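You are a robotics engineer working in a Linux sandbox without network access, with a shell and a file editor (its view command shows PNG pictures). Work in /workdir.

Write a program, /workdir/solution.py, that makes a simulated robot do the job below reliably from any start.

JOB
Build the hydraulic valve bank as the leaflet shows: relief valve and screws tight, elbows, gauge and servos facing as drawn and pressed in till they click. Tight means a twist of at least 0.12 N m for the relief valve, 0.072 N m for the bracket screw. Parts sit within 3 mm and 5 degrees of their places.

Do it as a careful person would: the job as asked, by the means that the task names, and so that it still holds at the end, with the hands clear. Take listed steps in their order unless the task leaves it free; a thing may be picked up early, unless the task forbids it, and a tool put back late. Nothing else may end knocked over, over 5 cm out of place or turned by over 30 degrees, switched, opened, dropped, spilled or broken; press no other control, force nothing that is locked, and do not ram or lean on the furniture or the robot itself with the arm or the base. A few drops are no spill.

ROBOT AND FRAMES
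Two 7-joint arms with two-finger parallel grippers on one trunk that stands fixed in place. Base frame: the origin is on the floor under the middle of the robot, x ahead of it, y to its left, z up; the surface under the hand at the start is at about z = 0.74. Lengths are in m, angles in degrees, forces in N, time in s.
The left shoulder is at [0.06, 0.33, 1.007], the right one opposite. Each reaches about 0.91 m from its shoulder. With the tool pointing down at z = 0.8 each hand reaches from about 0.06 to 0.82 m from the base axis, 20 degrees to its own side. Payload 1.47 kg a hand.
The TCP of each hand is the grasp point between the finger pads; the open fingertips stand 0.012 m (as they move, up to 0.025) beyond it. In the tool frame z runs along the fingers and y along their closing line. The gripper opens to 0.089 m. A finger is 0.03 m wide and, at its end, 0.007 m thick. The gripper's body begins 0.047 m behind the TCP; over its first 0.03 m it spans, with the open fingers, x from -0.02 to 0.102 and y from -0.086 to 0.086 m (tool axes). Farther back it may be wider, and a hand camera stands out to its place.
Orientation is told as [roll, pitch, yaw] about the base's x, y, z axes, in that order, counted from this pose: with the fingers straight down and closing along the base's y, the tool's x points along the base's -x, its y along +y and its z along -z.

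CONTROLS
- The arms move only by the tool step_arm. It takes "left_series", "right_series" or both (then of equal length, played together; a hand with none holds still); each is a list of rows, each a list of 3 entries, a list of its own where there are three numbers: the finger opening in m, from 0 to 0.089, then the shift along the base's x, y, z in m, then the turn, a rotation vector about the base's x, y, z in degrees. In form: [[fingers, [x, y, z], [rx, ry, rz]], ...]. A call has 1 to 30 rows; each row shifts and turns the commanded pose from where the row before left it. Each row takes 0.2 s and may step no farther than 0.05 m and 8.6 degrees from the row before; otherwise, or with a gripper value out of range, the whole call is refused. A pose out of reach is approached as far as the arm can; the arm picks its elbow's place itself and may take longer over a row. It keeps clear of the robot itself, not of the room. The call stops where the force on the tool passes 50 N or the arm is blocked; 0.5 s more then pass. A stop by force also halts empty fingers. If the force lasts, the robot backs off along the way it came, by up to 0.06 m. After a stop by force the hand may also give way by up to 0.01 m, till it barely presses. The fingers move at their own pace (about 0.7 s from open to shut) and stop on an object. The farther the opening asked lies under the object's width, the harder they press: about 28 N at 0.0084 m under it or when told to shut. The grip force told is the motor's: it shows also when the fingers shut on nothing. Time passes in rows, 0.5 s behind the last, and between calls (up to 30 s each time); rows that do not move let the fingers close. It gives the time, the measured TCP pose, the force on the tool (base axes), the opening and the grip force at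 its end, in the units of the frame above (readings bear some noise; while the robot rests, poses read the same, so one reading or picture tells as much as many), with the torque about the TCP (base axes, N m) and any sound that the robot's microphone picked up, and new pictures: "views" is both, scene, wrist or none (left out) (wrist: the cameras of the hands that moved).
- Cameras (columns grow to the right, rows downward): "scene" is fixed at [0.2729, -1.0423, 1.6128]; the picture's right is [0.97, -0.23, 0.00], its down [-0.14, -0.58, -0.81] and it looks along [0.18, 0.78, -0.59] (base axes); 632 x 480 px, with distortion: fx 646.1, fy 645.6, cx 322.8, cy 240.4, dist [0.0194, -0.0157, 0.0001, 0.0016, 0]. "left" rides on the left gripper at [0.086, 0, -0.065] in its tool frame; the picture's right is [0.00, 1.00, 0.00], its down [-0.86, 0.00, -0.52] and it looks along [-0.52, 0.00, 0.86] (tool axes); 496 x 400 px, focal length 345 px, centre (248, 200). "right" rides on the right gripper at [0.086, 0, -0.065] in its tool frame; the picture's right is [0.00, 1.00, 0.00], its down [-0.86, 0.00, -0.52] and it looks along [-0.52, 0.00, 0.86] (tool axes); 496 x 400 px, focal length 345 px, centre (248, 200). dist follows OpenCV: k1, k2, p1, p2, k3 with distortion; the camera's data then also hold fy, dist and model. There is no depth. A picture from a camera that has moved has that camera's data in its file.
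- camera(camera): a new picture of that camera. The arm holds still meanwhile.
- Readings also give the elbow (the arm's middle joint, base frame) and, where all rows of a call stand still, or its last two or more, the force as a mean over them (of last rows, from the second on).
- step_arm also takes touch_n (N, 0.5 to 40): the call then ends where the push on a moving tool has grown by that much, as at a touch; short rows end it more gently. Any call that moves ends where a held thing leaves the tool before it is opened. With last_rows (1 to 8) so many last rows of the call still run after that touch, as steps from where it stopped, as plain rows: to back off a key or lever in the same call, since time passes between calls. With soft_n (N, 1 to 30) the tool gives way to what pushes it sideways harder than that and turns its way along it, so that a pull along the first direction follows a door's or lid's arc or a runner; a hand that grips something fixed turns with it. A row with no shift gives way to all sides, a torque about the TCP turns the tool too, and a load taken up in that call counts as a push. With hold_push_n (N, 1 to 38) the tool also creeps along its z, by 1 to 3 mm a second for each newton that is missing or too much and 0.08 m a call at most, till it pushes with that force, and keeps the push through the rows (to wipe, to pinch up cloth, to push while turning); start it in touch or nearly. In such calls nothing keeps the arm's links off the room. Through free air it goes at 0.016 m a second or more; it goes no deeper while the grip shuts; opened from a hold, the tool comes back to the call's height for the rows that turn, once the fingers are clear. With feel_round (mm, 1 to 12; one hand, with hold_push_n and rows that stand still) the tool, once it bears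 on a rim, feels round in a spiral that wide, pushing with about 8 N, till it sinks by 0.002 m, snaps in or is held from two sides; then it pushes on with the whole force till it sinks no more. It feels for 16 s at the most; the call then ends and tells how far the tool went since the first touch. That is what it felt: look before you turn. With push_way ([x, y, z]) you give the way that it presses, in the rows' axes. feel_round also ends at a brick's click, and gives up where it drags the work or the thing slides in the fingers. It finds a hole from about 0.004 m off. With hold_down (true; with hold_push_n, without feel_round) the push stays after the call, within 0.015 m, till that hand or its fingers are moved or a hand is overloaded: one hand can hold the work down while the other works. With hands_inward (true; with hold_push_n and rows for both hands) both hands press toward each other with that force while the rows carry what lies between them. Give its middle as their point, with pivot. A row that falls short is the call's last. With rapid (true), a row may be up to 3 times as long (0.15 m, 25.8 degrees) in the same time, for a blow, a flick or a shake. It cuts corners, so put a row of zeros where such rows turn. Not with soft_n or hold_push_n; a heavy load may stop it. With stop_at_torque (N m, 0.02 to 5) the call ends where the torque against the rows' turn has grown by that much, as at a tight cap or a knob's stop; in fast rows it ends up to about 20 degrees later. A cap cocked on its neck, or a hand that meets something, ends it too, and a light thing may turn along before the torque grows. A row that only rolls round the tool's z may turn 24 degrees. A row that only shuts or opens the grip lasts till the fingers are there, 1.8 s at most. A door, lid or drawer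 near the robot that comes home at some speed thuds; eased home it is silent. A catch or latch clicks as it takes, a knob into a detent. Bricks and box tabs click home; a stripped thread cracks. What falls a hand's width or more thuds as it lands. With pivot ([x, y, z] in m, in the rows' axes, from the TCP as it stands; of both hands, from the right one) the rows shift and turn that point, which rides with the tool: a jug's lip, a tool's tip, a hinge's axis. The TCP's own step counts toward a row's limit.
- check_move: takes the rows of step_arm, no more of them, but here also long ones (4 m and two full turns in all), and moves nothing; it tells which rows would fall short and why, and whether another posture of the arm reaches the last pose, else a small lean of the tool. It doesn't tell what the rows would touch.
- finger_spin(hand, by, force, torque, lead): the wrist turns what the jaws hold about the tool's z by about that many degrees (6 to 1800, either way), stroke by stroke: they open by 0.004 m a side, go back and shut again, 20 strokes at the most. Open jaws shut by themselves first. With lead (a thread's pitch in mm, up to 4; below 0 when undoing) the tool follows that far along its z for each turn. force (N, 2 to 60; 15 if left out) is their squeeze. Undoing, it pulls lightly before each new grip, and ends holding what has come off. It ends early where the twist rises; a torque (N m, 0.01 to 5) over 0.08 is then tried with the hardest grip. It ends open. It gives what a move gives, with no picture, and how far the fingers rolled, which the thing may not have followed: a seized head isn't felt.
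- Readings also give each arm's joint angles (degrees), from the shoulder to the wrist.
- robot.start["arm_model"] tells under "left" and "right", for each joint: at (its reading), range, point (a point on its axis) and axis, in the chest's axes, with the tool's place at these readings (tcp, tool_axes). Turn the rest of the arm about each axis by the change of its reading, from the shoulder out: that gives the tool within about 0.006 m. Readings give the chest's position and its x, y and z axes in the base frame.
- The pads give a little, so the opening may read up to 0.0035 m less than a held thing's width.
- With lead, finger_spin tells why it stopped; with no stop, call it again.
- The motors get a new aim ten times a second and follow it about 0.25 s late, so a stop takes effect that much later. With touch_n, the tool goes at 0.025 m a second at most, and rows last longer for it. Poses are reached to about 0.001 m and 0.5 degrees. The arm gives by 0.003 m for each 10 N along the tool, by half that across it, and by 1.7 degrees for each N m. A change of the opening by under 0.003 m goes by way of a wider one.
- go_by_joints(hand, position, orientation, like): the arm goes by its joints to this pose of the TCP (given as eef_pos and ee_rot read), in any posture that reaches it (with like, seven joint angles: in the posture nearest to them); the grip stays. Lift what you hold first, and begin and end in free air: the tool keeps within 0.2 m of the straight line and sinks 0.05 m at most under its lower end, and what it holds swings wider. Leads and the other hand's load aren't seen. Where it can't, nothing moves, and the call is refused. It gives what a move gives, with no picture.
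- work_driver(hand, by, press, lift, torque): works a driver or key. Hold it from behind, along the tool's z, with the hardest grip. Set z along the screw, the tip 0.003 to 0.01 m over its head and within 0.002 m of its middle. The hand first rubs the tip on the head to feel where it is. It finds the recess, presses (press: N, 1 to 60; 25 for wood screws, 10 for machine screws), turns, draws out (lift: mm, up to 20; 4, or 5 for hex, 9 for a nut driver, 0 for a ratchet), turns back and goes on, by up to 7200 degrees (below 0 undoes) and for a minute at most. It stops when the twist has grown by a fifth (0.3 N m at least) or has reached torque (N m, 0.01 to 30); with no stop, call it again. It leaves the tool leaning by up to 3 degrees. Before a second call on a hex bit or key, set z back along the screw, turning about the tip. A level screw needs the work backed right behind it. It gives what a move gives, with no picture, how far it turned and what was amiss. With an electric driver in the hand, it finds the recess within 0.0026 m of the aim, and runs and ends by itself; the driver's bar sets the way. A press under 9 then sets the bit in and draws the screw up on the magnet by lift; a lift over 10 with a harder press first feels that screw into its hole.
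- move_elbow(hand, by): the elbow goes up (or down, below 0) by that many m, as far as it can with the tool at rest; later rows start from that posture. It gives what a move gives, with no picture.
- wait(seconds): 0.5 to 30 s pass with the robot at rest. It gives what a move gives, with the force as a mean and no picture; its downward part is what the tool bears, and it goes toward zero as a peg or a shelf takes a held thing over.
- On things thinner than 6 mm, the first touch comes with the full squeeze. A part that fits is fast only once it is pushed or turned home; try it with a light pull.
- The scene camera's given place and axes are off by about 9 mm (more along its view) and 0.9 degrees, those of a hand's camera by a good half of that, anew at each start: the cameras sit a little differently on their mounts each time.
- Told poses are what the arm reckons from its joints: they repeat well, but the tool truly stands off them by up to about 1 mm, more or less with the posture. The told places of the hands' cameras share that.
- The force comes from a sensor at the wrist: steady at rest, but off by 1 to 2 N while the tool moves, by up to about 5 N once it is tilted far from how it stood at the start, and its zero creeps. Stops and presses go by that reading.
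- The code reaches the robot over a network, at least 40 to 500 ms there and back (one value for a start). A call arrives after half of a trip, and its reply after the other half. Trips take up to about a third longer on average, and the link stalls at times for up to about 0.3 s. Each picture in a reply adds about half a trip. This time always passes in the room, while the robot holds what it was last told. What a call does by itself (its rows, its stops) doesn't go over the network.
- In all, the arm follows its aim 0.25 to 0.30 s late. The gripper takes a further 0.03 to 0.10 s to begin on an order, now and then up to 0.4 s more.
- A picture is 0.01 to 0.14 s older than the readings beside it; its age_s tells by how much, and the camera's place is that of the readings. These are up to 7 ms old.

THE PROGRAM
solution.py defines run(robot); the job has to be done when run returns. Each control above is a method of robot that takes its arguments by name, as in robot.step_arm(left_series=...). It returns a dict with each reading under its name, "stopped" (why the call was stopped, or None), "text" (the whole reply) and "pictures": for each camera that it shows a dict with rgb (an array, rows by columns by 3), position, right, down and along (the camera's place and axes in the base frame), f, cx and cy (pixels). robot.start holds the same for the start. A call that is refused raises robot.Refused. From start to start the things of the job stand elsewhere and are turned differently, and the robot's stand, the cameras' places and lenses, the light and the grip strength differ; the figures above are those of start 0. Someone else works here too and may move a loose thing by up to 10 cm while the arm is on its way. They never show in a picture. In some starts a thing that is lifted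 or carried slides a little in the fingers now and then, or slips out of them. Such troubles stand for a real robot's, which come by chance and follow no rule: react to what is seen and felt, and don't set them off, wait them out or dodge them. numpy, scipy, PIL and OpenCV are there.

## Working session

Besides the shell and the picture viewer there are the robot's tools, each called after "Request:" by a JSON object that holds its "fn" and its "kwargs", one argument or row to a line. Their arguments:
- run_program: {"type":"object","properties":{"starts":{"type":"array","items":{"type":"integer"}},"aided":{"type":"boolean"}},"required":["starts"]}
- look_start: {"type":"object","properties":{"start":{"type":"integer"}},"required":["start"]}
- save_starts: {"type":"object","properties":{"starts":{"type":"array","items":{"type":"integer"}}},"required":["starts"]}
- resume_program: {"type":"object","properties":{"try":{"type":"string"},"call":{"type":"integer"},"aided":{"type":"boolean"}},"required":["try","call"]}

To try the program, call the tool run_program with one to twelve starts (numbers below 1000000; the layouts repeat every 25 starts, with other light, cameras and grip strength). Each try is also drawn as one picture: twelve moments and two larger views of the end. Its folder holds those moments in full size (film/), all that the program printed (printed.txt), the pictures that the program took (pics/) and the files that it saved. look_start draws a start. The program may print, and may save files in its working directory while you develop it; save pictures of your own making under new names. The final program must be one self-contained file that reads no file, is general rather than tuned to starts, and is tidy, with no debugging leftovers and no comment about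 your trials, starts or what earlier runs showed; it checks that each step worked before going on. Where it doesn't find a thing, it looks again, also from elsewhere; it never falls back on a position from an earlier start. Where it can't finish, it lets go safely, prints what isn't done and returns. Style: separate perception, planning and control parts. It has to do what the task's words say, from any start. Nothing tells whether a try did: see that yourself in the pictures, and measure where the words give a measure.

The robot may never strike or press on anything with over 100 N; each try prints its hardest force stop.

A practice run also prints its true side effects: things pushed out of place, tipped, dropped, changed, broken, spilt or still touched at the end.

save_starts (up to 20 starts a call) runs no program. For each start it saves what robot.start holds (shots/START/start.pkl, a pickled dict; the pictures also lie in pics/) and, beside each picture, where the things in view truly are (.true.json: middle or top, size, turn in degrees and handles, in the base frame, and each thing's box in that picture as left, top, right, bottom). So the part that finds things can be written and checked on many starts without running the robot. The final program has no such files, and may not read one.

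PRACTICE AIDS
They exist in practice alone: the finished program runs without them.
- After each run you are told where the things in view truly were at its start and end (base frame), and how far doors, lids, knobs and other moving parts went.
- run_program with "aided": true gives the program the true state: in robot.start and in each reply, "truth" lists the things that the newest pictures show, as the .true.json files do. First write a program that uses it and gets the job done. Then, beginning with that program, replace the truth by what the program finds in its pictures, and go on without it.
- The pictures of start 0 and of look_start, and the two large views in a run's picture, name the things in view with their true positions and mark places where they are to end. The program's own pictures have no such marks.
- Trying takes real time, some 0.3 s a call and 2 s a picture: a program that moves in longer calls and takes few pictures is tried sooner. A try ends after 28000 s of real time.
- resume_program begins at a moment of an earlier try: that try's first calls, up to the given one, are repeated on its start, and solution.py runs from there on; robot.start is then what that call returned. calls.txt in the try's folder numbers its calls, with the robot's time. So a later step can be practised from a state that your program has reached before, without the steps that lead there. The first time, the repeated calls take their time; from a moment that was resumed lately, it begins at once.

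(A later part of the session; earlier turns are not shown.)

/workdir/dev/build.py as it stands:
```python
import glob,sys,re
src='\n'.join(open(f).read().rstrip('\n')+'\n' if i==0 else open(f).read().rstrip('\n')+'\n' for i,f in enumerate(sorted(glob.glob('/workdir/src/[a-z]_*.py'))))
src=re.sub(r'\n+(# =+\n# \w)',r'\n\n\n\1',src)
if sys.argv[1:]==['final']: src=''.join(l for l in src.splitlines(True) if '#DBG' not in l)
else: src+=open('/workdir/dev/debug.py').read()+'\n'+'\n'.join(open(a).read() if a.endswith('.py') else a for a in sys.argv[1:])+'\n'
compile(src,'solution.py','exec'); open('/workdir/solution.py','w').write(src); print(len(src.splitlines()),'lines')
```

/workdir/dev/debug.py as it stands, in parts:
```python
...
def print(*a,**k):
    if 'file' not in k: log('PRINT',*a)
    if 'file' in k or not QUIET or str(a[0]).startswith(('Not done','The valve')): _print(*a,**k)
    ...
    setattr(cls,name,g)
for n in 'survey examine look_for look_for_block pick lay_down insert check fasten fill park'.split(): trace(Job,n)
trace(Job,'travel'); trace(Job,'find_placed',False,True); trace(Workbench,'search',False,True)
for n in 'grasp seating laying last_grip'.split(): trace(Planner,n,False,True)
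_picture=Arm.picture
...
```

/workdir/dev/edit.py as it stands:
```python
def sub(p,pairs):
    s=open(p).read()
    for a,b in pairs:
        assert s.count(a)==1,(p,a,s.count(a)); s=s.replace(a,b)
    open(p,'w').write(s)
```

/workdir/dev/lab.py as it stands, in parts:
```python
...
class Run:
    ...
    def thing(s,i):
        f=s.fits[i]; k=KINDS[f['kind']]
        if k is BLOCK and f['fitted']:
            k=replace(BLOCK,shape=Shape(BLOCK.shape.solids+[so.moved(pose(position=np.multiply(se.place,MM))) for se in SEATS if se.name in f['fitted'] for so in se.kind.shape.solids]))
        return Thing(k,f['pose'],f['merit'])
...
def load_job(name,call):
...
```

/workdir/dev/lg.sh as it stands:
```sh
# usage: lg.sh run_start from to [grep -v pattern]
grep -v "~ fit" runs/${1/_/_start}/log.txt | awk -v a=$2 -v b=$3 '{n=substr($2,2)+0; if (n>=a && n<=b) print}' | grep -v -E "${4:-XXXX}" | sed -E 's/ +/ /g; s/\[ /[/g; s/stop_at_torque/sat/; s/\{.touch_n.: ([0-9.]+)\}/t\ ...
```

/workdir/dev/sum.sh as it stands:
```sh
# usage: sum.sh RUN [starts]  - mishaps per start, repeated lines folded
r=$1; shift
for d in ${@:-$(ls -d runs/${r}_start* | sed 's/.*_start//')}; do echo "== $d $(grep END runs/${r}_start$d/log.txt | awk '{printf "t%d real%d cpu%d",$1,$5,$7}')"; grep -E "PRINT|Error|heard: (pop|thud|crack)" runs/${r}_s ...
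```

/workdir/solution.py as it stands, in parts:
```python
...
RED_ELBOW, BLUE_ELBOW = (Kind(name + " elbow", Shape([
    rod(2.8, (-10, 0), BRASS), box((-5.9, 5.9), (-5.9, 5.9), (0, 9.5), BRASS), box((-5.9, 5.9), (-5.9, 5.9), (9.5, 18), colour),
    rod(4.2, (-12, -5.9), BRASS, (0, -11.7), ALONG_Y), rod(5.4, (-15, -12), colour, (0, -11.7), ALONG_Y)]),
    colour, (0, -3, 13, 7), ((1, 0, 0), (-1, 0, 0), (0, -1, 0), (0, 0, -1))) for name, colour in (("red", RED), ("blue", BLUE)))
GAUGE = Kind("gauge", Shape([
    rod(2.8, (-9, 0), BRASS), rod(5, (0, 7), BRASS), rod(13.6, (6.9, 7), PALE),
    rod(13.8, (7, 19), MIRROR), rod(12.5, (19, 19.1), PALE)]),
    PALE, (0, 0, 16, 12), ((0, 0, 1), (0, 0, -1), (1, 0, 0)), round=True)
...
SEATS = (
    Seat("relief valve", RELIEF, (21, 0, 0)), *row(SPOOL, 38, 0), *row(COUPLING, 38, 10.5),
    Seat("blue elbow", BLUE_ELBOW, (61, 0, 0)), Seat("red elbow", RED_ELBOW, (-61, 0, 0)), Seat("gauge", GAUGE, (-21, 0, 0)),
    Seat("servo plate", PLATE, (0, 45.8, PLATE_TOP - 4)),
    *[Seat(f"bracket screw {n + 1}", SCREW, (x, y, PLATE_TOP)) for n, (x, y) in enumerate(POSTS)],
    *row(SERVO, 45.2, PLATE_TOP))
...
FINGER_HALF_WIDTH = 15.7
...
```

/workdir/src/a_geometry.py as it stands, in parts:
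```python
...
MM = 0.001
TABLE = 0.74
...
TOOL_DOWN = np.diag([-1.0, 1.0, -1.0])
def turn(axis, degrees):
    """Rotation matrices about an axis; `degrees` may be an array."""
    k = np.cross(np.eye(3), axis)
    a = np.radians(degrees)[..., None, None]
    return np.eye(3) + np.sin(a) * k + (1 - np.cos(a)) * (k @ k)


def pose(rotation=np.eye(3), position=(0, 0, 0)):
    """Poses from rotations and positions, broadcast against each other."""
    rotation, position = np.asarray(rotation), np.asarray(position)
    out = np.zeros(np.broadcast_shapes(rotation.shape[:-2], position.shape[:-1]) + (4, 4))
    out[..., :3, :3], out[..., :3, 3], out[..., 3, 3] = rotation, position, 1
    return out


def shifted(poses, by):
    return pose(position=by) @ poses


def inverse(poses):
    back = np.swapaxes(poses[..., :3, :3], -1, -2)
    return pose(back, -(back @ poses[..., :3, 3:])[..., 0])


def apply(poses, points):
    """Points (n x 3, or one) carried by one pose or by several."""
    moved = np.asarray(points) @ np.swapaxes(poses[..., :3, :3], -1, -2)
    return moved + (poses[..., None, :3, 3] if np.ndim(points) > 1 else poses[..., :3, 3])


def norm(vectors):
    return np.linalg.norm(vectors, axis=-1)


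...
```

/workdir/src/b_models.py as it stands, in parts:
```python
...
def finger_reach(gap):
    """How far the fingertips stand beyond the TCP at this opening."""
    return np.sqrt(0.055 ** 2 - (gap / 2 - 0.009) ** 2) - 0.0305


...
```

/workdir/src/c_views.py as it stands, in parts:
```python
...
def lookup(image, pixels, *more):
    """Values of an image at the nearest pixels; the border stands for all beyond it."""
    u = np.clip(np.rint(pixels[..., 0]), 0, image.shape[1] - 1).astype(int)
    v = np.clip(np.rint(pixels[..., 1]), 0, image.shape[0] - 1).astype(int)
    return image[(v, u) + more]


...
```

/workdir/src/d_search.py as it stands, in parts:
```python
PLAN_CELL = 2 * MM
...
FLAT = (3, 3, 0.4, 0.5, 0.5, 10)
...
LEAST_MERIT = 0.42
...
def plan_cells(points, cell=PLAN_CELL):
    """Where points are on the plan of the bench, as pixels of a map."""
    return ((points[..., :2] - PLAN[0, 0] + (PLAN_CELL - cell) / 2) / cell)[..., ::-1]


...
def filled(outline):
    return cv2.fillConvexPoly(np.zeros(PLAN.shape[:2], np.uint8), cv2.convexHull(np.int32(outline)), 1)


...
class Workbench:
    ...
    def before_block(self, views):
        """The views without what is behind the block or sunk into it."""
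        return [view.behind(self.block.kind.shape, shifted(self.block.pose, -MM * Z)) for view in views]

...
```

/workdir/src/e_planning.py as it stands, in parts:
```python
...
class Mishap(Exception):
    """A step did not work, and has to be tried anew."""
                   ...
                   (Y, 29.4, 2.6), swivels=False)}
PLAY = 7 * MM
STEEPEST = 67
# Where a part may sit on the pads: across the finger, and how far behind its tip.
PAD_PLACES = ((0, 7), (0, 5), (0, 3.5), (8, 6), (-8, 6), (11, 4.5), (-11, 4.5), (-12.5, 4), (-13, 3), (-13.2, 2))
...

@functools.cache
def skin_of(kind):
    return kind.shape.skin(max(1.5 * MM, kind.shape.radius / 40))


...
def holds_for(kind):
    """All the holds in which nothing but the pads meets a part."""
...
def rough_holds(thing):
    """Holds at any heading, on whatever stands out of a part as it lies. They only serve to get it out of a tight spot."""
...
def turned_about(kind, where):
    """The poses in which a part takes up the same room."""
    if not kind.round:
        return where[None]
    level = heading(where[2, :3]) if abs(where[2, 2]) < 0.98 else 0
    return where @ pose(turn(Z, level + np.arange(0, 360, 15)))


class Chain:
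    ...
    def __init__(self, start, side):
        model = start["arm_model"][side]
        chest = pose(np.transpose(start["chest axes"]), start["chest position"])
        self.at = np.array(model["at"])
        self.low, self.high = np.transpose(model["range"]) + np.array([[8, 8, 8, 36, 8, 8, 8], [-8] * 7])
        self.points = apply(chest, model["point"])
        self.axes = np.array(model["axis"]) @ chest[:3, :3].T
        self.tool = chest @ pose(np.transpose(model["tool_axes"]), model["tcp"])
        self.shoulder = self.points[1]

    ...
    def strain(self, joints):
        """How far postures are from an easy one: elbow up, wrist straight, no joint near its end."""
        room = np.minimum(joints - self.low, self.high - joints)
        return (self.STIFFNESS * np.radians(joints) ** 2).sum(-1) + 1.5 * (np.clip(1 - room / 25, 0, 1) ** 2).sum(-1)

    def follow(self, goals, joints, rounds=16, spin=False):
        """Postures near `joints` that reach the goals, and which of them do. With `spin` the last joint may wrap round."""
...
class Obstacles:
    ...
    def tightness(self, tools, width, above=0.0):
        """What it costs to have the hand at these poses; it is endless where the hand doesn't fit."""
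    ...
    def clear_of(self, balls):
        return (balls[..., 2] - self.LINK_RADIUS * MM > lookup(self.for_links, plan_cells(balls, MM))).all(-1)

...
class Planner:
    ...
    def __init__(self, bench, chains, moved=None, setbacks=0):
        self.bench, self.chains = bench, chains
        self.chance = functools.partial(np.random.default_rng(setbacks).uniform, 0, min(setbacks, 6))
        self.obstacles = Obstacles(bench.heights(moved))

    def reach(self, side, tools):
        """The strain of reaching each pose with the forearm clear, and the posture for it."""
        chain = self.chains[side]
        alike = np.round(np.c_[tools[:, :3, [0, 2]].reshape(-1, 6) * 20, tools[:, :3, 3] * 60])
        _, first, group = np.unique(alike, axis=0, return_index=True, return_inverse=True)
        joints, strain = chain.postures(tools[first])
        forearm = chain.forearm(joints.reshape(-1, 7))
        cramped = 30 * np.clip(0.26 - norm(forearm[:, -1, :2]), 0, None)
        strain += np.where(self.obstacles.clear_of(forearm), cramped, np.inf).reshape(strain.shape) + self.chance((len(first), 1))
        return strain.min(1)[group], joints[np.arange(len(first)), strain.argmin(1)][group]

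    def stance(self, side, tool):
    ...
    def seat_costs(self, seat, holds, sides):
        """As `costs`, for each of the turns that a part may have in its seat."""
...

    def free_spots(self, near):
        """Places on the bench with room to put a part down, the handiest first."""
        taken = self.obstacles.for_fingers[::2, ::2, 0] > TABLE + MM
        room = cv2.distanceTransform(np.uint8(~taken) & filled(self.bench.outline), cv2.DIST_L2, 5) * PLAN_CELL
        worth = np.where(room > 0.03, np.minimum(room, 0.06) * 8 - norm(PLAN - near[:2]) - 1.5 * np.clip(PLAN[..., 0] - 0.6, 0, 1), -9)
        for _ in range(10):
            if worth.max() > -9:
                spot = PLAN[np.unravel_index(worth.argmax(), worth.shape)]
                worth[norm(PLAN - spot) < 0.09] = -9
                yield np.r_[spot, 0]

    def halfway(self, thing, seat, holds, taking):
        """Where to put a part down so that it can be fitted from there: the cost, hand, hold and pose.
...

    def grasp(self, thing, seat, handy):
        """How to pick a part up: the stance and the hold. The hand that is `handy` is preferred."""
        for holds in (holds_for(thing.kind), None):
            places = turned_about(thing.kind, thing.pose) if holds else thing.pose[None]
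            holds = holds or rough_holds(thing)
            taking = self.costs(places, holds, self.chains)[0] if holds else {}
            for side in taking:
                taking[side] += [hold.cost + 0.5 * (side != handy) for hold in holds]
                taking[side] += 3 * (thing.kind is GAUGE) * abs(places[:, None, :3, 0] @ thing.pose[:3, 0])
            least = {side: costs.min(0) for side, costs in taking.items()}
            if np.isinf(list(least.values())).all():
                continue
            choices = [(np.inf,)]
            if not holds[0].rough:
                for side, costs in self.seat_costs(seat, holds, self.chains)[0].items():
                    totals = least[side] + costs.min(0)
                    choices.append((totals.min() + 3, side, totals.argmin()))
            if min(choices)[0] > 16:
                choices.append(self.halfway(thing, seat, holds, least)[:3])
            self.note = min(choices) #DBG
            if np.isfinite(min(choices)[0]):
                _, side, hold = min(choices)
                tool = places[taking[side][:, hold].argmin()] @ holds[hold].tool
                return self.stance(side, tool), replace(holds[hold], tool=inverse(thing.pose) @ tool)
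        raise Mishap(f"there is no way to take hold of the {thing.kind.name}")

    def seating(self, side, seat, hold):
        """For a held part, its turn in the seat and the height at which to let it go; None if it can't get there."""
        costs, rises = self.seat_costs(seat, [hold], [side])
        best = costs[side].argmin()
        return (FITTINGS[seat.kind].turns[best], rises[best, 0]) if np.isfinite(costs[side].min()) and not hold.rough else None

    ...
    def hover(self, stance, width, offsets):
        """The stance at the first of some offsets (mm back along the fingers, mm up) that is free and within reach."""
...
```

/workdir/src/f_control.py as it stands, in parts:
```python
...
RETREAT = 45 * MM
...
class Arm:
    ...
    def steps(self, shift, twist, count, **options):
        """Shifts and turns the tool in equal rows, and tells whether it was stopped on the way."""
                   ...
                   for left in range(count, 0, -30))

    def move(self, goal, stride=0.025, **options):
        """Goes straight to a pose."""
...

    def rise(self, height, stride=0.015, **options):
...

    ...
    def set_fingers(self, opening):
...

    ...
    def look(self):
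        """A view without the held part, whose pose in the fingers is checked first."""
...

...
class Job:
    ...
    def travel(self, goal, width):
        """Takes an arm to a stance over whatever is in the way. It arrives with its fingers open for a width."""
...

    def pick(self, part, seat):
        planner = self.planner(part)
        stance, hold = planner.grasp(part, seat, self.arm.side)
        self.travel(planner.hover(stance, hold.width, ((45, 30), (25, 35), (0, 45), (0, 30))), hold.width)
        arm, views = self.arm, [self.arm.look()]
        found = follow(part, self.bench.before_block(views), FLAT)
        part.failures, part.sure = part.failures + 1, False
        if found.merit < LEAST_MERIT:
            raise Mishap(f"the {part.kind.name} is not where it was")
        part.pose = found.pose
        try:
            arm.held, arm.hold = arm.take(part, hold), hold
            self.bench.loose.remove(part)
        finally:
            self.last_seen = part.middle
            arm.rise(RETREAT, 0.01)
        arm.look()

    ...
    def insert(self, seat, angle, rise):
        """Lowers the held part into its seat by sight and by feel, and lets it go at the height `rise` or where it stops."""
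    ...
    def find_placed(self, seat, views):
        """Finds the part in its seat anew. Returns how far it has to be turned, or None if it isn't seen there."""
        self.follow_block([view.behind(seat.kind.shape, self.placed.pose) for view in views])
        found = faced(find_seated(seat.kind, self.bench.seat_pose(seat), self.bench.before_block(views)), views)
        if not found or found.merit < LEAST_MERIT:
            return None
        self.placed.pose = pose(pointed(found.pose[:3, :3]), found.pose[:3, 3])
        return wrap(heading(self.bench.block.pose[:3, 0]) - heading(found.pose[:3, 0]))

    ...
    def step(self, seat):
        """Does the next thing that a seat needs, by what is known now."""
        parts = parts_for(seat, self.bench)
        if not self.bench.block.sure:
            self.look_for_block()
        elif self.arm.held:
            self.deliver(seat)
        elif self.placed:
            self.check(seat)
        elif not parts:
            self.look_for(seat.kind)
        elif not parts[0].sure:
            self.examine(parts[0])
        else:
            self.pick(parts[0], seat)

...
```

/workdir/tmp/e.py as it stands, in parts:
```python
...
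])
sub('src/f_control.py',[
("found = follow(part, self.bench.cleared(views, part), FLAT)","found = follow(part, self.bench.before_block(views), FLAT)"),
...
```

```bash
cd /workdir && cat > tmp/e2.py <<'EOF'
import sys; sys.path.insert(0,'dev')
from edit import sub
sub('src/e_planning.py',[
("np.array([[8, 8, 8, 36, 8, 8, 8], [-8] * 7])","np.array([[5, 5, 5, 33, 5, 5, 8], [-5] * 6 + [-8]])"),
("""        return (self.STIFFNESS * np.radians(joints) ** 2).sum(-1) + 1.5 * (np.clip(1 - room / 25, 0, 1) ** 2).sum(-1)
""","""        crowding = 1.5 * np.clip(1 - room / 28, 0, 1) ** 2 + 6 * np.clip(1 - room / 10, 0, 1)
        return (self.STIFFNESS * np.radians(joints) ** 2 + crowding).sum(-1)
"""),
("""        self.bench, self.chains = bench, chains
        self.chance = functools.partial(np.random.default_rng(setbacks).uniform, 0, min(setbacks, 6))
""","""        self.bench, self.chains, self.setbacks = bench, chains, setbacks
        self.whims = dict(zip(chains, np.random.default_rng(setbacks).normal(size=(len(chains), 3, 3))))
"""),
("""        strain += np.where(self.obstacles.clear_of(forearm), cramped, np.inf).reshape(strain.shape) + self.chance((len(first), 1))
        return strain.min(1)[group], joints""","""        strain += np.where(self.obstacles.clear_of(forearm), cramped, np.inf).reshape(strain.shape)
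        chance = min(self.setbacks, 6) / 2 * (1 + np.sin((tools[:, :3, :3] * self.whims[side]).sum((1, 2))))
        return strain.min(1)[group] + chance, joints"""),
("""    def free_spots(self, near):
        \"\"\"Places on the bench with room to put a part down, the handiest first.\"\"\"
        taken = self.obstacles.for_fingers[::2, ::2, 0] > TABLE + MM
        room = cv2.distanceTransform(np.uint8(~taken) & filled(self.bench.outline), cv2.DIST_L2, 5) * PLAN_CELL
""","""    def open_room(self):
        \"\"\"How far the bench is bare round each cell of the plan.\"\"\"
        bare = self.obstacles.for_fingers[::2, ::2, 0] < TABLE + MM
        return cv2.distanceTransform(np.uint8(bare) & filled(self.bench.outline), cv2.DIST_L2, 5) * PLAN_CELL

    def free_spots(self, near):
        \"\"\"Places on the bench with room to put a part down, the handiest first.\"\"\"
        room = self.open_room()
"""),
("""    def grasp(self, thing, seat, handy):
        \"\"\"How to pick a part up: the stance and the hold. The hand that is `handy` is preferred.\"\"\"
        for holds in (holds_for(thing.kind), None):
            places = turned_about(thing.kind, thing.pose) if holds else thing.pose[None]
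            holds = holds or rough_holds(thing)
            taking = self.costs(places, holds, self.chains)[0] if holds else {}
            for side in taking:
                taking[side] += [hold.cost + 0.5 * (side != handy) for hold in holds]
                taking[side] += 3 * (thing.kind is GAUGE) * abs(places[:, None, :3, 0] @ thing.pose[:3, 0])
            least = {side: costs.min(0) for side, costs in taking.items()}
            if np.isinf(list(least.values())).all():
                continue
            choices = [(np.inf,)]
            if not holds[0].rough:
                for side, costs in self.seat_costs(seat, holds, self.chains)[0].items():
                    totals = least[side] + costs.min(0)
                    choices.append((totals.min() + 3, side, totals.argmin()))
            if min(choices)[0] > 16:
                choices.append(self.halfway(thing, seat, holds, least)[:3])
            self.note = min(choices) #DBG
            if np.isfinite(min(choices)[0]):
                _, side, hold = min(choices)
                tool = places[taking[side][:, hold].argmin()] @ holds[hold].tool
                return self.stance(side, tool), replace(holds[hold], tool=inverse(thing.pose) @ tool)
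        raise Mishap(f"there is no way to take hold of the {thing.kind.name}")
""","""    def grasp(self, thing, seat, handy, rough=False):
        \"\"\"How to pick a part up: the stance and the hold, or None. The hand that is `handy` is preferred.\"\"\"
        places = thing.pose[None] if rough else turned_about(thing.kind, thing.pose)
        holds = rough_holds(thing) if rough else holds_for(thing.kind)
        taking = self.costs(places, holds, self.chains)[0] if holds else {}
        for side in taking:
            taking[side] += [hold.cost + 0.5 * (side != handy) for hold in holds]
            taking[side] += 3 * (thing.kind is GAUGE) * abs(places[:, None, :3, 0] @ thing.pose[:3, 0])
        least = {side: costs.min(0) for side, costs in taking.items()}
        if np.isinf(list(least.values())).all():
            return None
        choices = [(np.inf,)]
        if not rough:
            for side, costs in self.seat_costs(seat, holds, self.chains)[0].items():
                totals = least[side] + costs.min(0)
                choices.append((totals.min() + 3, side, totals.argmin()))
        if min(choices)[0] > 16 + min(self.setbacks, 6):
            choices.append(self.halfway(thing, seat, holds, least)[:3])
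        if np.isinf(min(choices)[0]):
            return None
        _, side, hold = min(choices)
        tool = places[taking[side][:, hold].argmin()] @ holds[hold].tool
        return self.stance(side, tool), replace(holds[hold], tool=inverse(thing.pose) @ tool)

    def dragging(self, thing):
        \"\"\"How to draw a lying part into the open under the shut fingertips: the stance on its top and the shift, or None.\"\"\"
        points = apply(thing.pose, skin_of(thing.kind))
        shifts = turn(Z, np.arange(0, 360, 15)) @ X * DRAG
        ways = np.linspace(0 * shifts, shifts, 8, axis=1)
        clashes = (lookup(self.obstacles.for_fingers, plan_cells(points + ways[:, :, None], MM), 0) > points[:, 2] + 6 * MM).mean(2)
        room = lookup(self.open_room(), plan_cells(thing.middle + shifts)) * (clashes.max(1) <= clashes[:, 0] + 0.01)
        if thing.pose[2, 2] > 0.9 or room.max() < 15 * MM:
            return None
        turns, way = turn(Z, np.arange(0, 360, 15)) @ TOOL_DOWN, ways[room.argmax()]
        top = pose(turns, points[points[:, 2] > points[:, 2].max() - MM].mean(0) + finger_reach(0) * Z)
        offsets = np.array(list(itertools.product((0, -8, 8, -12, 12), (0, -4, 4), [0])))
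        tools = (top[:, None] @ pose(position=offsets * MM)).reshape(-1, 4, 4)
        costs = np.max([self.obstacles.tightness(shifted(tools, shift), 0) for shift in way], 0) + np.tile(norm(offsets) / 8, len(turns))
        cost, side, best = min((totals.min(), side, totals.argmin()) for side in self.chains
                               for totals in [costs + self.reach(side, tools)[0] + self.reach(side, shifted(tools, way[-1]))[0]])
        return (self.stance(side, tools[best]), way[-1]) if np.isfinite(cost) else None
"""),
("PLAY = 7 * MM\n","PLAY = 7 * MM\nDRAG = 35 * MM\n"),
])
sub('src/f_control.py',[
("""    def pick(self, part, seat):
        planner = self.planner(part)
        stance, hold = planner.grasp(part, seat, self.arm.side)
        self.travel(planner.hover(stance, hold.width, ((45, 30), (25, 35), (0, 45), (0, 30))), hold.width)
        arm, views = self.arm, [self.arm.look()]
        found = follow(part, self.bench.before_block(views), FLAT)
        part.failures, part.sure = part.failures + 1, False
""","""    def fetch(self, part, seat):
        \"\"\"Picks a part up. One that is hard to get at is first drawn or lifted into the open.\"\"\"
        planner = self.planner(part)
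        part.failures, part.sure = part.failures + 1, False
        grasp, otherwise = planner.grasp(part, seat, self.arm.side), part.failures % 3 == 0
        dragging = bool(grasp) == otherwise and planner.dragging(part)
        if dragging:
            self.drag(part, *dragging)
            return
        grasp = grasp or planner.grasp(part, seat, self.arm.side, rough=True)
        if not grasp:
            raise Mishap(f"there is no way to take hold of the {part.kind.name}")
        self.pick(part, *grasp)

    def drag(self, part, stance, shift):
        self.travel(self.planner(part).hover(stance, 0, ((0, 35), (0, 20))), 0)
        self.arm.set_fingers(0)
        if self.arm.move(shifted(stance.tool, -4 * MM * Z), 2 * MM, touch_n=3):
            self.arm.steps(shift, (0, 0, 0), 12, hold_push_n=3)
            part.pose = shifted(part.pose, shift)
        self.arm.rise(RETREAT)

    def pick(self, part, stance, hold):
        self.travel(self.planner(part).hover(stance, hold.width, ((45, 30), (25, 35), (0, 45), (0, 30))), hold.width)
        arm, views = self.arm, [self.arm.look()]
        found = follow(part, self.bench.before_block(views), FLAT)
"""),
("            self.pick(parts[0], seat)","            self.fetch(parts[0], seat)"),
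("        if not found or found.merit < LEAST_MERIT:\n            return None\n        self.placed.pose","        if not found or found.merit < 0.9 * LEAST_MERIT:\n            return None\n        self.placed.pose"),
])
sub('dev/debug.py',[("look_for_block pick lay_down","look_for_block fetch drag lay_down"),("'grasp seating","'grasp dragging seating")])
EOF
python tmp/e2.py; bash dev/sum.sh 030 17; cat > tmp/t2.py <<'EOF'
exec(open('dev/lab.py').read())
for name,call,kind in (('030_17',int(sys.argv[1]),BLUE_ELBOW),):
    job=load_job(name,call); part=[t for t in job.bench.loose if t.kind is kind][0]; seat=[s for s in SEATS if s.kind is kind][0]
    print(part.pose[:3,3]*1000,part.sure,part.failures)
    p=job.planner(part); t=time.time(); print(p.grasp(part,seat,'left')); print(time.time()-t); t=time.time(); print(p.dragging(part)); print(time.time()-t)
EOF
grep -n "ROUGH" runs/030_start17/log.txt | cut -c1-60 | head -3
```

```text
== 17 t617 real580 cpu98
  #264#281 blue elbow: the fingers did not shut squarely on the blue elbow
  #288#288#288#288 x11 blue elbow: there is no way to take hold of the blue elbow
  #291 Not done: blue elbow, red elbow, gauge, servo plate, bracket screw 1, bracket screw 2, ser
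326: 524.6 #253    = grasp (left [ 596.1 -180.2  774.8] tilt
339: 564.1 #270    = grasp (left [ 588.4 -169.8  775.6] tilt
```

```bash
cd /workdir && python tmp/t2.py 253; python dev/build.py
```

```text
[ 592.33 -189.57  745.52] True 0
None
0.16579818725585938
None
0.6089012622833252
2121 lines
```

```bash
cd /workdir && cat >> tmp/t2.py <<'EOF'
    self,thing=p,part
    points = apply(thing.pose, skin_of(thing.kind))
    shifts = turn(Z, np.arange(0, 360, 15)) @ X * DRAG
    ways = np.linspace(0 * shifts, shifts, 8, axis=1)
    clashes = (lookup(self.obstacles.for_fingers, plan_cells(points + ways[:, :, None], MM), 0) > points[:, 2] + 6 * MM).mean(2)
    print(np.c_[np.round(clashes*100)[::2], lookup(self.open_room(), plan_cells(thing.middle + shifts))[::2]*1000].astype(int), thing.pose[2])
EOF
python tmp/t2.py 253; cat dev/hmap.py | head -20; python dev/hmap.py 030_17 253 592 -190 90 251 253
```

```text
[ 592.33 -189.57  745.52] True 0
None
0.156585693359375
None
0.6133160591125488
[[  0   0   0   0   0   0   0  10   6]
 [  0   0   0   0   0   0   0   0  12]
 [  0   0   0   0   0   0   0   0  24]
 [  0   2   2   2   2   2   2   1  15]
 [  0   3   6  16  27  38  55  75   0]
 [  0   3  14  40  65  87  95 100   0]
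 [  0   2  12  31  52  53  53  53   4]
 [  0   0   1   5   4   4   0   0  22]
 [  0   0   0   0   0   0   0   0  34]
 [  0   0   0   0   0   0   0   0  42]
 [  0   0   0   0   0   0   0   0  24]
 [  0   0   0   0   0   0   0   0  12]] [-0.98 -0.    0.17  0.75]
# python dev/hmap.py 030_17 CALL x y [radius] views...
exec(open('dev/lab.py').read())
job=load_job(sys.argv[1],int(sys.argv[2])); R=Run(sys.argv[1].replace('_','_start'))
h=job.bench.heights(); c=np.int32(plan_cells(np.array([float(sys.argv[3]),float(sys.argv[4]),0])*MM,MM)); r=int(sys.argv[5])
h=np.pad(h,300,mode='edge')[300+c[1]-r:300+c[1]+r,300+c[0]-r:300+c[0]+r][::-1,::-1]
im=cv2.applyColorMap(np.uint8(np.clip(np.sqrt((h-TABLE+1e-6)/.25),0,1)*255),cv2.COLORMAP_TURBO)[...,::-1]
ims=[cv2.resize(np.ascontiguousarray(im),(400,400),interpolation=cv2.INTER_NEAREST)]+[cv2.resize(R.view(int(a),False).rgb.astype(np.uint8),(400,400)) for a in sys.argv[6:]]
montage(ims,min(3,len(ims)),'tmp/a.png')Traceback (most recent call last):
  File "/workdir/dev/hmap.py", line 7, in <module>
    ims=[cv2.resize(np.ascontiguousarray(im),(400,400),interpolation=cv2.INTER_NEAREST)]+[cv2.resize(R.view(int(a),False).rgb.astype(np.uint8),(400,400)) for a in sys.argv[6:]]
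                                                                                                     ~~~~~~^^^^^^^^^^^^^^
  File "<string>", line 52, in view
KeyError: 251
```

```bash
cd /workdir && W=150 bash dev/lg.sh 030_17 244 258 "moved"; 
```

```text
 512.2 #245 check coupling 3
 512.2 #246 ~ follow 92 (v246) valve block m0.92 [527.7 72.3 760.3] yaw-103.5 up[0 0 100] e[-0.6 0.6] tyaw-104.0
 512.2 #246 ~ seated 93 (v246) coupling m0.85 [556.8 28.5 771.2] yaw-101.1 up[0 0 100] e[-0.2 0.5 -0.5] tyaw124.0 tilt0
 512.2 #246 off [-0.2 0.6 0.3]
 512.2 #246 = find_placed -2.396 
 512.2 #246 fill blue elbow
 512.2 #246 examine blue elbow m0.65 [593.2 -189.6 745.6] yaw-156.7 up[-100 0 0] e[1.4 0.5 -0.4] tyaw-128.0 tilt90
 512.2 #246 travel left [553.4 -183.5 863.9] tilt31 q[48 42 5 81 -41 44 78] 0.06
 518.2 #249 travel left [550.3 -108.8 835.9] tilt56 q[6 44 30 119 -26 -28 -12] 0.06
 524.6 #253 = search (blue elbow m0.77 [592.3 -189.6 745.5] yaw135.0 up[-98 0 17] e[0.6 0.4 0.2] tyaw-128.0 tilt90) 
 524.6 #253 pick blue elbow m0.77 [592.3 -189.6 745.5] yaw135.0 up[-98 0 17] e[0.6 0.4 0.2] tyaw-128.0 tilt90 blue elbow
 524.6 #253 = grasp (left [596.1 -180.2 774.8] tilt20 q[44 59 5 63 -26 46 -118], hold w26 slant66 [13.5 -9.4 26.3] ROUGH) [21s]
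 524.6 #253 travel left [580.7 -180.2 847.1] tilt20 q[45 50 6 67 -25 52 -119] 0.026
```

```bash
cd /workdir && python dev/hmap.py 030_17 253 592 -190 90 249 253
```

```text
(no output)
```

View /workdir/tmp/a.png

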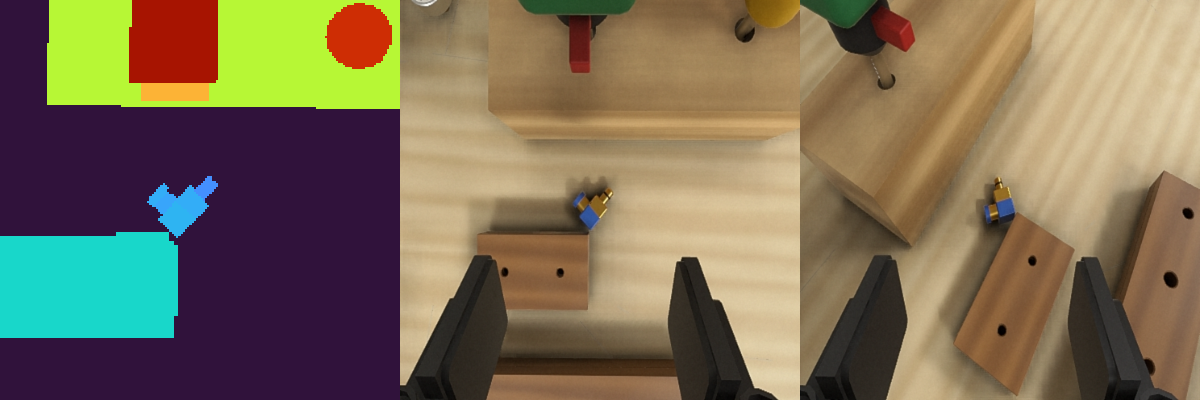

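```bash
cd /workdir && cat > tmp/e3.py <<'EOF'
import sys; sys.path.insert(0,'dev')
from edit import sub
s=open('src/e_planning.py').read()
a=s.index("        turns, way = turn(Z, np.arange(0, 360, 15)) @ TOOL_DOWN"); b=s.index("        cost, side, best = min((totals.min(), side, totals.argmin())")
c=s.index("    def seating(")
s=s[:a]+"""        way, top = ways[room.argmax()], points[points[:, 2] > points[:, 2].max() - MM].mean(0)
        tools = pose(turn(Z, np.arange(0, 360, 15)) @ TOOL_DOWN, top)[:, None] @ fingertip_contacts()
        tools, choices = tools.reshape(-1, 4, 4), []
        costs = np.max([self.obstacles.tightness(shifted(tools, shift), 0) for shift in way[::2]], 0) + norm(tools[:, :2, 3] - top[:2]) / 0.01
        tools, costs = tools[np.isfinite(costs)], costs[np.isfinite(costs)]
        for side in self.chains if len(tools) else ():
            totals = costs + self.reach(side, tools)[0] + self.reach(side, shifted(tools, way[-1]))[0]
            choices.append((totals.min(), side, totals.argmin()))
        cost, side, best = min(choices, default=(np.inf, None, None))
        return (self.stance(side, tools[best]), way[-1]) if np.isfinite(cost) else None

"""+s[c:]
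s=s.replace('''@functools.cache
def hand_points(width):''','''def fingertip_contacts():
    """Poses of the tool, upright and leaning, in which its shut fingertips bear on the origin from along z."""
    contacts = [(X, 0, x, y) for x in (0, -8, 8, -12, 12) for y in (0, -4, 4)]
    for tilt in (-35, -20, 20, 35):
        contacts += [(X, tilt, x, 7 * np.sign(tilt)) for x in (0, -10, 10)] + [(Y, tilt, -FINGER_HALF_WIDTH * np.sign(tilt), 0)]
    return np.array([pose(turn(axis, tilt)) @ pose(position=(-x * MM, -y * MM, -finger_reach(0))) for axis, tilt, x, y in contacts])


@functools.cache
def hand_points(width):''')
open('src/e_planning.py','w').write(s)
sub('src/f_control.py',[("12, hold_push_n=3)","12, hold_push_n=3, push_way=[0, 0, -1])")])
EOF
python tmp/e3.py; head -5 tmp/t2.py > tmp/t2b.py; python tmp/t2b.py 253; python dev/build.py
```

```text
[ 592.33 -189.57  745.52] True 0
None
0.16396737098693848
(Stance(side='right', tool=array([[-0.66,  0.71,  0.24,  0.59],
       [ 0.66,  0.71, -0.24, -0.18],
       [-0.34,  0.  , -0.94,  0.78],
       [ 0.  ,  0.  ,  0.  ,  1.  ]]), joints=array([ 22.07,  26.43,  -2.64, 117.5 , -33.44,  31.75, -87.17])), array([-0.  , -0.04,  0.  ]))
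0.3034524917602539
2131 lines
```

Request:
{"fn": "run_program", "kwargs": {
  "starts": [0,1,2,4,7,8,11,15,17,19,23,24],
  "aided": true
}}

```text
start 0: the simulator could not run this start; take another

start 1: the simulator could not run this start; take another

start 2: the simulator could not run this start; take another

start 4: the simulator could not run this start; take another

start 7: the program ran to its end; ended at 2093 s after 988 calls; force stops 0; side effects: none; picture: runs/035_start7/film.png
truly, at the start (base frame, m): valve block middle [0.565, 0.037, 0.767], turned -95.0 degrees; valve spool middle [0.403, 0.204, 0.756], turned 148.0 degrees; shaft coupling middle [0.477, 0.338, 0.748], turned -123.0 degrees; valve spool middle [0.689, 0.164, 0.756], turned 96.0 degrees; shaft coupling middle [0.464, 0.071, 0.748], turned 30.0 degrees; valve spool middle [0.436, -0.098, 0.756], turned 9.0 degrees; shaft coupling middle [0.683, 0.096, 0.748], turned -103.0 degrees; servo plate middle [0.673, -0.02, 0.754], turned -95.0 degrees; valve servo middle [0.55, 0.355, 0.747], turned -163.0 degrees; valve servo middle [0.475, -0.026, 0.747], turned 174.0 degrees; valve servo middle [0.734, 0.329, 0.747], turned 15.0 degrees; red elbow middle [0.493, -0.089, 0.746], turned -98.0 degrees; blue elbow middle [0.419, -0.038, 0.746], turned 22.0 degrees; pressure gauge middle [0.6, -0.111, 0.754], turned 98.0 degrees; relief valve middle [0.419, -0.304, 0.754], turned -90.0 degrees; bracket screw middle [0.754, 0.033, 0.748], turned 10.0 degrees
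truly, at the end (base frame, m): valve block middle [0.562, 0.035, 0.767], turned -96.0 degrees; servo plate middle [0.58, 0.033, 0.794], turned -96.0 degrees; valve servo middle [0.579, 0.033, 0.802], turned -97.0 degrees; valve servo middle [0.575, -0.003, 0.802], turned -97.0 degrees; valve servo middle [0.583, 0.069, 0.802], turned -96.0 degrees; red elbow middle [0.536, 0.099, 0.766], turned -96.0 degrees; pressure gauge middle [0.536, 0.059, 0.766], turned -96.0 degrees; relief valve middle [0.531, 0.017, 0.767], turned -162.0 degrees; bracket screw middle [0.591, 0.099, 0.794], turned 17.0 degrees; quick coupler middle [0.471, -0.574, 0.756], turned -100.0 degrees; lifting magnet middle [0.47, -0.675, 0.762], turned -90.0 degrees; breaker attachment middle [0.597, -0.646, 0.756], turned -35.0 degrees
The valve bank is built.

start 8: the program did not end by itself; ended at 78 s after 57 calls; force stops 0; side effects: none; picture: runs/035_start8/film.png
truly, at the start (base frame, m): valve block middle [0.542, -0.022, 0.767], turned 79.0 degrees; valve spool middle [0.425, 0.173, 0.756], turned -62.0 degrees; shaft coupling middle [0.64, 0.064, 0.748], turned 59.0 degrees; valve spool middle [0.438, 0.302, 0.756], turned 144.0 degrees; shaft coupling middle [0.7, 0.199, 0.748], turned 38.0 degrees; valve spool middle [0.5, 0.308, 0.756], turned -103.0 degrees; shaft coupling middle [0.513, -0.147, 0.748], turned -100.0 degrees; servo plate middle [0.672, -0.044, 0.754], turned -92.0 degrees; valve servo middle [0.594, 0.336, 0.747], turned -113.0 degrees; valve servo middle [0.55, 0.179, 0.747], turned -46.0 degrees; valve servo middle [0.675, 0.278, 0.747], turned 107.0 degrees; red elbow middle [0.53, -0.294, 0.746], turned 170.0 degrees; blue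 elbow middle [0.694, -0.168, 0.746], turned 52.0 degrees; pressure gauge middle [0.41, -0.043, 0.754], turned 67.0 degrees; relief valve middle [0.436, -0.405, 0.754], turned 143.0 degrees; bracket screw middle [0.487, -0.38, 0.748], turned 177.0 degrees
truly, at the end (base frame, m): valve spool middle [0.438, 0.302, 0.756], turned 144.0 degrees; valve spool middle [0.5, 0.308, 0.756], turned -103.0 degrees; valve servo middle [0.594, 0.336, 0.747], turned -113.0 degrees; valve servo middle [0.675, 0.278, 0.747], turned 107.0 degrees; relief valve middle [0.436, -0.405, 0.754], turned 143.0 degrees; bracket screw middle [0.487, -0.38, 0.748], turned 177.0 degrees; quick coupler middle [0.471, -0.624, 0.756], turned -100.0 degrees; lifting magnet middle [0.47, -0.725, 0.762], turned -90.0 degrees; breaker attachment middle [0.597, -0.696, 0.756], turned -35.0 degrees; cross screwdriver middle [0.631, -0.341, 0.841], turned -92.0 degrees

start 11: the simulator could not run this start; take another

start 15: the program did not end by itself; ended at 81 s after 57 calls; force stops 0; side effects: none; picture: runs/035_start15/film.png
truly, at the start (base frame, m): valve block middle [0.554, 0.0, 0.767], turned -90.0 degrees; valve spool middle [0.399, -0.012, 0.756], turned -32.0 degrees; shaft coupling middle [0.542, 0.323, 0.748], turned -156.0 degrees; valve spool middle [0.412, 0.332, 0.756], turned -84.0 degrees; shaft coupling middle [0.594, -0.119, 0.748], turned -18.0 degrees; valve spool middle [0.475, 0.022, 0.756], turned -144.0 degrees; shaft coupling middle [0.65, 0.101, 0.748], turned -121.0 degrees; servo plate middle [0.677, -0.011, 0.754], turned -82.0 degrees; valve servo middle [0.421, 0.083, 0.747], turned 25.0 degrees; valve servo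 middle [0.574, 0.113, 0.747], turned -69.0 degrees; valve servo middle [0.551, 0.221, 0.747], turned -49.0 degrees; red elbow middle [0.599, -0.189, 0.746], turned -14.0 degrees; blue elbow middle [0.471, -0.324, 0.746], turned 85.0 degrees; pressure gauge middle [0.398, -0.218, 0.754], turned -154.0 degrees; relief valve middle [0.486, -0.064, 0.754], turned -177.0 degrees; bracket screw middle [0.67, 0.149, 0.748], turned -46.0 degrees
truly, at the end (base frame, m): valve block middle [0.554, 0.0, 0.767], turned -90.0 degrees; valve spool middle [0.399, -0.012, 0.756], turned -32.0 degrees; shaft coupling middle [0.542, 0.323, 0.748], turned -156.0 degrees; shaft coupling middle [0.594, -0.119, 0.748], turned -18.0 degrees; valve spool middle [0.475, 0.022, 0.756], turned -144.0 degrees; shaft coupling middle [0.65, 0.101, 0.748], turned -121.0 degrees; servo plate middle [0.677, -0.011, 0.754], turned -82.0 degrees; valve servo middle [0.421, 0.083, 0.747], turned 25.0 degrees; valve servo middle [0.574, 0.113, 0.747], turned -69.0 degrees; valve servo middle [0.551, 0.221, 0.747], turned -49.0 degrees; red elbow middle [0.599, -0.189, 0.746], turned -14.0 degrees; blue elbow middle [0.471, -0.324, 0.746], turned 85.0 degrees; pressure gauge middle [0.398, -0.218, 0.754], turned -154.0 degrees; relief valve middle [0.486, -0.064, 0.754], turned -177.0 degrees; bracket screw middle [0.67, 0.149, 0.748], turned -46.0 degrees; bracket screw middle [0.641, -0.117, 0.748], turned -53.0 degrees

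start 17: the program did not end by itself; ended at 87 s after 57 calls; force stops 0; side effects: none; picture: runs/035_start17/film.png
truly, at the start (base frame, m): valve block middle [0.558, 0.068, 0.767], turned -102.0 degrees; valve spool middle [0.663, 0.327, 0.756], turned -85.0 degrees; shaft coupling middle [0.672, 0.189, 0.748], turned 89.0 degrees; valve spool middle [0.714, 0.157, 0.756], turned -170.0 degrees; shaft coupling middle [0.717, 0.398, 0.748], turned -17.0 degrees; valve spool middle [0.433, 0.105, 0.756], turned -56.0 degrees; shaft coupling middle [0.417, 0.258, 0.748], turned -58.0 degrees; servo plate middle [0.694, 0.052, 0.754], turned -89.0 degrees; valve servo middle [0.595, 0.232, 0.767], turned 71.0 degrees; valve servo middle [0.502, 0.426, 0.747], turned -13.0 degrees; valve servo middle [0.71, 0.265, 0.747], turned -77.0 degrees; red elbow middle [0.469, -0.009, 0.746], turned 47.0 degrees; blue elbow middle [0.592, -0.184, 0.746], turned -128.0 degrees; pressure gauge middle [0.714, -0.066, 0.754], turned 83.0 degrees; relief valve middle [0.492, -0.31, 0.754], turned -40.0 degrees; bracket screw middle [0.454, -0.06, 0.748], turned -111.0 degrees
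truly, at the end (base frame, m): valve spool middle [0.663, 0.327, 0.756], turned -85.0 degrees; valve spool middle [0.714, 0.157, 0.756], turned -170.0 degrees; shaft coupling middle [0.717, 0.398, 0.748], turned -17.0 degrees; shaft coupling middle [0.417, 0.258, 0.748], turned -58.0 degrees; servo plate middle [0.694, 0.052, 0.754], turned -89.0 degrees; valve servo middle [0.502, 0.426, 0.747], turned -13.0 degrees; valve servo middle [0.71, 0.265, 0.747], turned -77.0 degrees; pressure gauge middle [0.714, -0.066, 0.754], turned 83.0 degrees; bracket screw middle [0.412, 0.158, 0.748], turned -75.0 degrees; lifting magnet middle [0.47, -0.625, 0.762], turned -90.0 degrees; quick coupler middle [0.471, -0.524, 0.756], turned -100.0 degrees; breaker attachment middle [0.597, -0.596, 0.756], turned -35.0 degrees

start 19: the simulator could not run this start; take another

start 23: the program ran to its end; ended at 5619 s after 3172 calls; force stops 0; side effects: none; picture: runs/035_start23/film.png
truly, at the start (base frame, m): valve block middle [0.604, 0.042, 0.767], turned 8.0 degrees; valve spool middle [0.523, 0.12, 0.756], turned -17.0 degrees; shaft coupling middle [0.783, 0.383, 0.748], turned -128.0 degrees; valve spool middle [0.764, 0.267, 0.756], turned 46.0 degrees; shaft coupling middle [0.612, 0.157, 0.748], turned -97.0 degrees; valve spool middle [0.531, 0.173, 0.756], turned -119.0 degrees; shaft coupling middle [0.572, 0.403, 0.748], turned 5.0 degrees; servo plate middle [0.79, 0.045, 0.754], turned -79.0 degrees; valve servo middle [0.639, 0.407, 0.747], turned 150.0 degrees; valve servo middle [0.812, 0.207, 0.747], turned -138.0 degrees; valve servo middle [0.752, 0.331, 0.757], turned -87.0 degrees; red elbow middle [0.622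, -0.073, 0.746], turned -4.0 degrees; blue elbow middle [0.515, -0.062, 0.746], turned -120.0 degrees; pressure gauge middle [0.827, -0.073, 0.754], turned -39.0 degrees; relief valve middle [0.591, -0.288, 0.754], turned 46.0 degrees; bracket screw middle [0.521, -0.163, 0.748], turned 120.0 degrees
truly, at the end (base frame, m): valve block middle [0.617, 0.031, 0.767], turned -11.0 degrees; valve spool middle [0.583, 0.047, 0.761], turned 135.0 degrees; shaft coupling middle [0.654, 0.034, 0.78], turned 64.0 degrees; shaft coupling middle [0.583, 0.047, 0.78], turned 15.0 degrees; valve spool middle [0.619, 0.041, 0.761], turned -120.0 degrees; shaft coupling middle [0.619, 0.041, 0.78], turned 77.0 degrees; servo plate middle [0.62, 0.049, 0.794], turned -11.0 degrees; valve servo middle [0.639, 0.407, 0.747], turned 150.0 degrees; valve servo middle [0.812, 0.207, 0.747], turned -138.0 degrees; valve servo middle [0.752, 0.331, 0.757], turned -87.0 degrees; red elbow middle [0.551, 0.01, 0.766], turned -10.0 degrees; blue elbow middle [0.671, -0.012, 0.766], turned -11.0 degrees; pressure gauge middle [0.591, 0.007, 0.766], turned -11.0 degrees; relief valve middle [0.633, 0.0, 0.767], turned -80.0 degrees; bracket screw middle [0.687, 0.04, 0.794], turned -11.0 degrees; bracket screw middle [0.555, 0.065, 0.794], turned -77.0 degrees
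Not done: bracket screw 2, servo 1, servo 2, servo 3

start 24: the program did not end by itself; ended at 67 s after 57 calls; force stops 0; side effects: none; picture: runs/035_start24/film.png
truly, at the start (base frame, m): valve block middle [0.649, -0.039, 0.767], turned -99.0 degrees; valve spool middle [0.529, 0.181, 0.756], turned -179.0 degrees; shaft coupling middle [0.81, 0.121, 0.748], turned 47.0 degrees; valve spool middle [0.515, 0.232, 0.756], turned -159.0 degrees; shaft coupling middle [0.555, 0.033, 0.748], turned 106.0 degrees; valve spool middle [0.524, -0.036, 0.756], turned -92.0 degrees; shaft coupling middle [0.641, 0.086, 0.748], turned 151.0 degrees; servo plate middle [0.781, 0.014, 0.754], turned -90.0 degrees; valve servo middle [0.58, 0.316, 0.747], turned -72.0 degrees; valve servo middle [0.808, 0.209, 0.747], turned -177.0 degrees; valve servo middle [0.707, 0.315, 0.747], turned 144.0 degrees; red elbow middle [0.521, -0.217, 0.746], turned 154.0 degrees; blue elbow middle [0.547, -0.13, 0.746], turned -34.0 degrees; pressure gauge middle [0.522, -0.341, 0.754], turned -108.0 degrees; relief valve middle [0.609, -0.407, 0.754], turned -59.0 degrees; bracket screw middle [0.522, -0.085, 0.748], turned -34.0 degrees
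truly, at the end (base frame, m): valve block middle [0.649, -0.039, 0.767], turned -99.0 degrees; valve spool middle [0.529, 0.181, 0.756], turned -179.0 degrees; shaft coupling middle [0.81, 0.121, 0.748], turned 47.0 degrees; valve spool middle [0.515, 0.232, 0.756], turned -159.0 degrees; shaft coupling middle [0.555, 0.033, 0.748], turned 106.0 degrees; valve spool middle [0.524, -0.036, 0.756], turned -92.0 degrees; shaft coupling middle [0.641, 0.086, 0.748], turned 151.0 degrees; servo plate middle [0.781, 0.014, 0.754], turned -90.0 degrees; valve servo middle [0.58, 0.316, 0.747], turned -72.0 degrees; valve servo middle [0.808, 0.209, 0.747], turned -177.0 degrees; valve servo middle [0.707, 0.315, 0.747], turned 144.0 degrees; red elbow middle [0.521, -0.217, 0.746], turned 154.0 degrees; blue elbow middle [0.547, -0.13, 0.746], turned -34.0 degrees; pressure gauge middle [0.522, -0.341, 0.754], turned -108.0 degrees; relief valve middle [0.609, -0.407, 0.754], turned -59.0 degrees; bracket screw middle [0.522, -0.085, 0.748], turned -34.0 degrees
```

```bash
cd /workdir; for s in 8 15 24; do tail -2 runs/035_start$s/log.txt | cut -c1-150; tail -3 runs/035_start$s/printed.txt; done; ls runs/035_start0 runs/035_start8; free -m; dmesg 2>/dev/null | tail -5; cat /sys/fs/cgroup/memory.events /sys/fs/cgroup/memory.max 2>/dev/null; bash dev/sum.sh 035 7 23
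```

```text
  77.8 #57    ~ fit 0 (v18, v20, v24) valve block m0.52 [ 882.2 -201.3  761.7] yaw-179.3 up[ -1  -1 100] e[ 340.5 -207.8] tyaw79.0
  77.8 #57    ~ fit 1 (v43, v45, v51) valve block m0.93 [571.3 -28.6 760.7] yaw79.1 up[ -1  -1 100] e[ 1.3 -1.2] tyaw79.0
  76.8 #55    travel left [ 369.5  594.  1049.9] tilt31 q[-38 -37  -3 148  -3  38   2] 0.082
  80.4 #57    ~ fit 0 (v18, v24) valve block m0.64 [866.8 -19.  761.2] yaw176.5 up[  0   0 100] e[311.1 -47.5] tyaw-90.0
  63.3 #55    travel left [ 369.6  594.  1049.9] tilt31 q[-38 -37  -3 148  -3  38   2] 0.082
  66.4 #57    ~ fit 0 (v18, v16, v24) valve block m0.92 [622.9 -32.  761.3] yaw-98.7 up[ -1   0 100] e[2.1 2.7] tyaw-99.0
runs/035_start0:
log.txt
pics
printed.txt
solution.py

runs/035_start8:
calls.txt
film
film.png
log.txt
pics
printed.txt
solution.py
               total        used        free      shared  buff/cache   available
Mem:            3984         341        3669          13         196        3643
Swap:              0           0           0
== 7 t2092 real2835 cpu268
  #277 blue elbow: the fingers did not shut squarely on the blue elbow
  #988 The valve bank is built.
== 23 t5619 real8286 cpu306
  #1355 bracket screw 2: the fingers did not shut squarely on the bracket screw
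  #3170 Not done: bracket screw 2, servo 1, servo 2, servo 3
```

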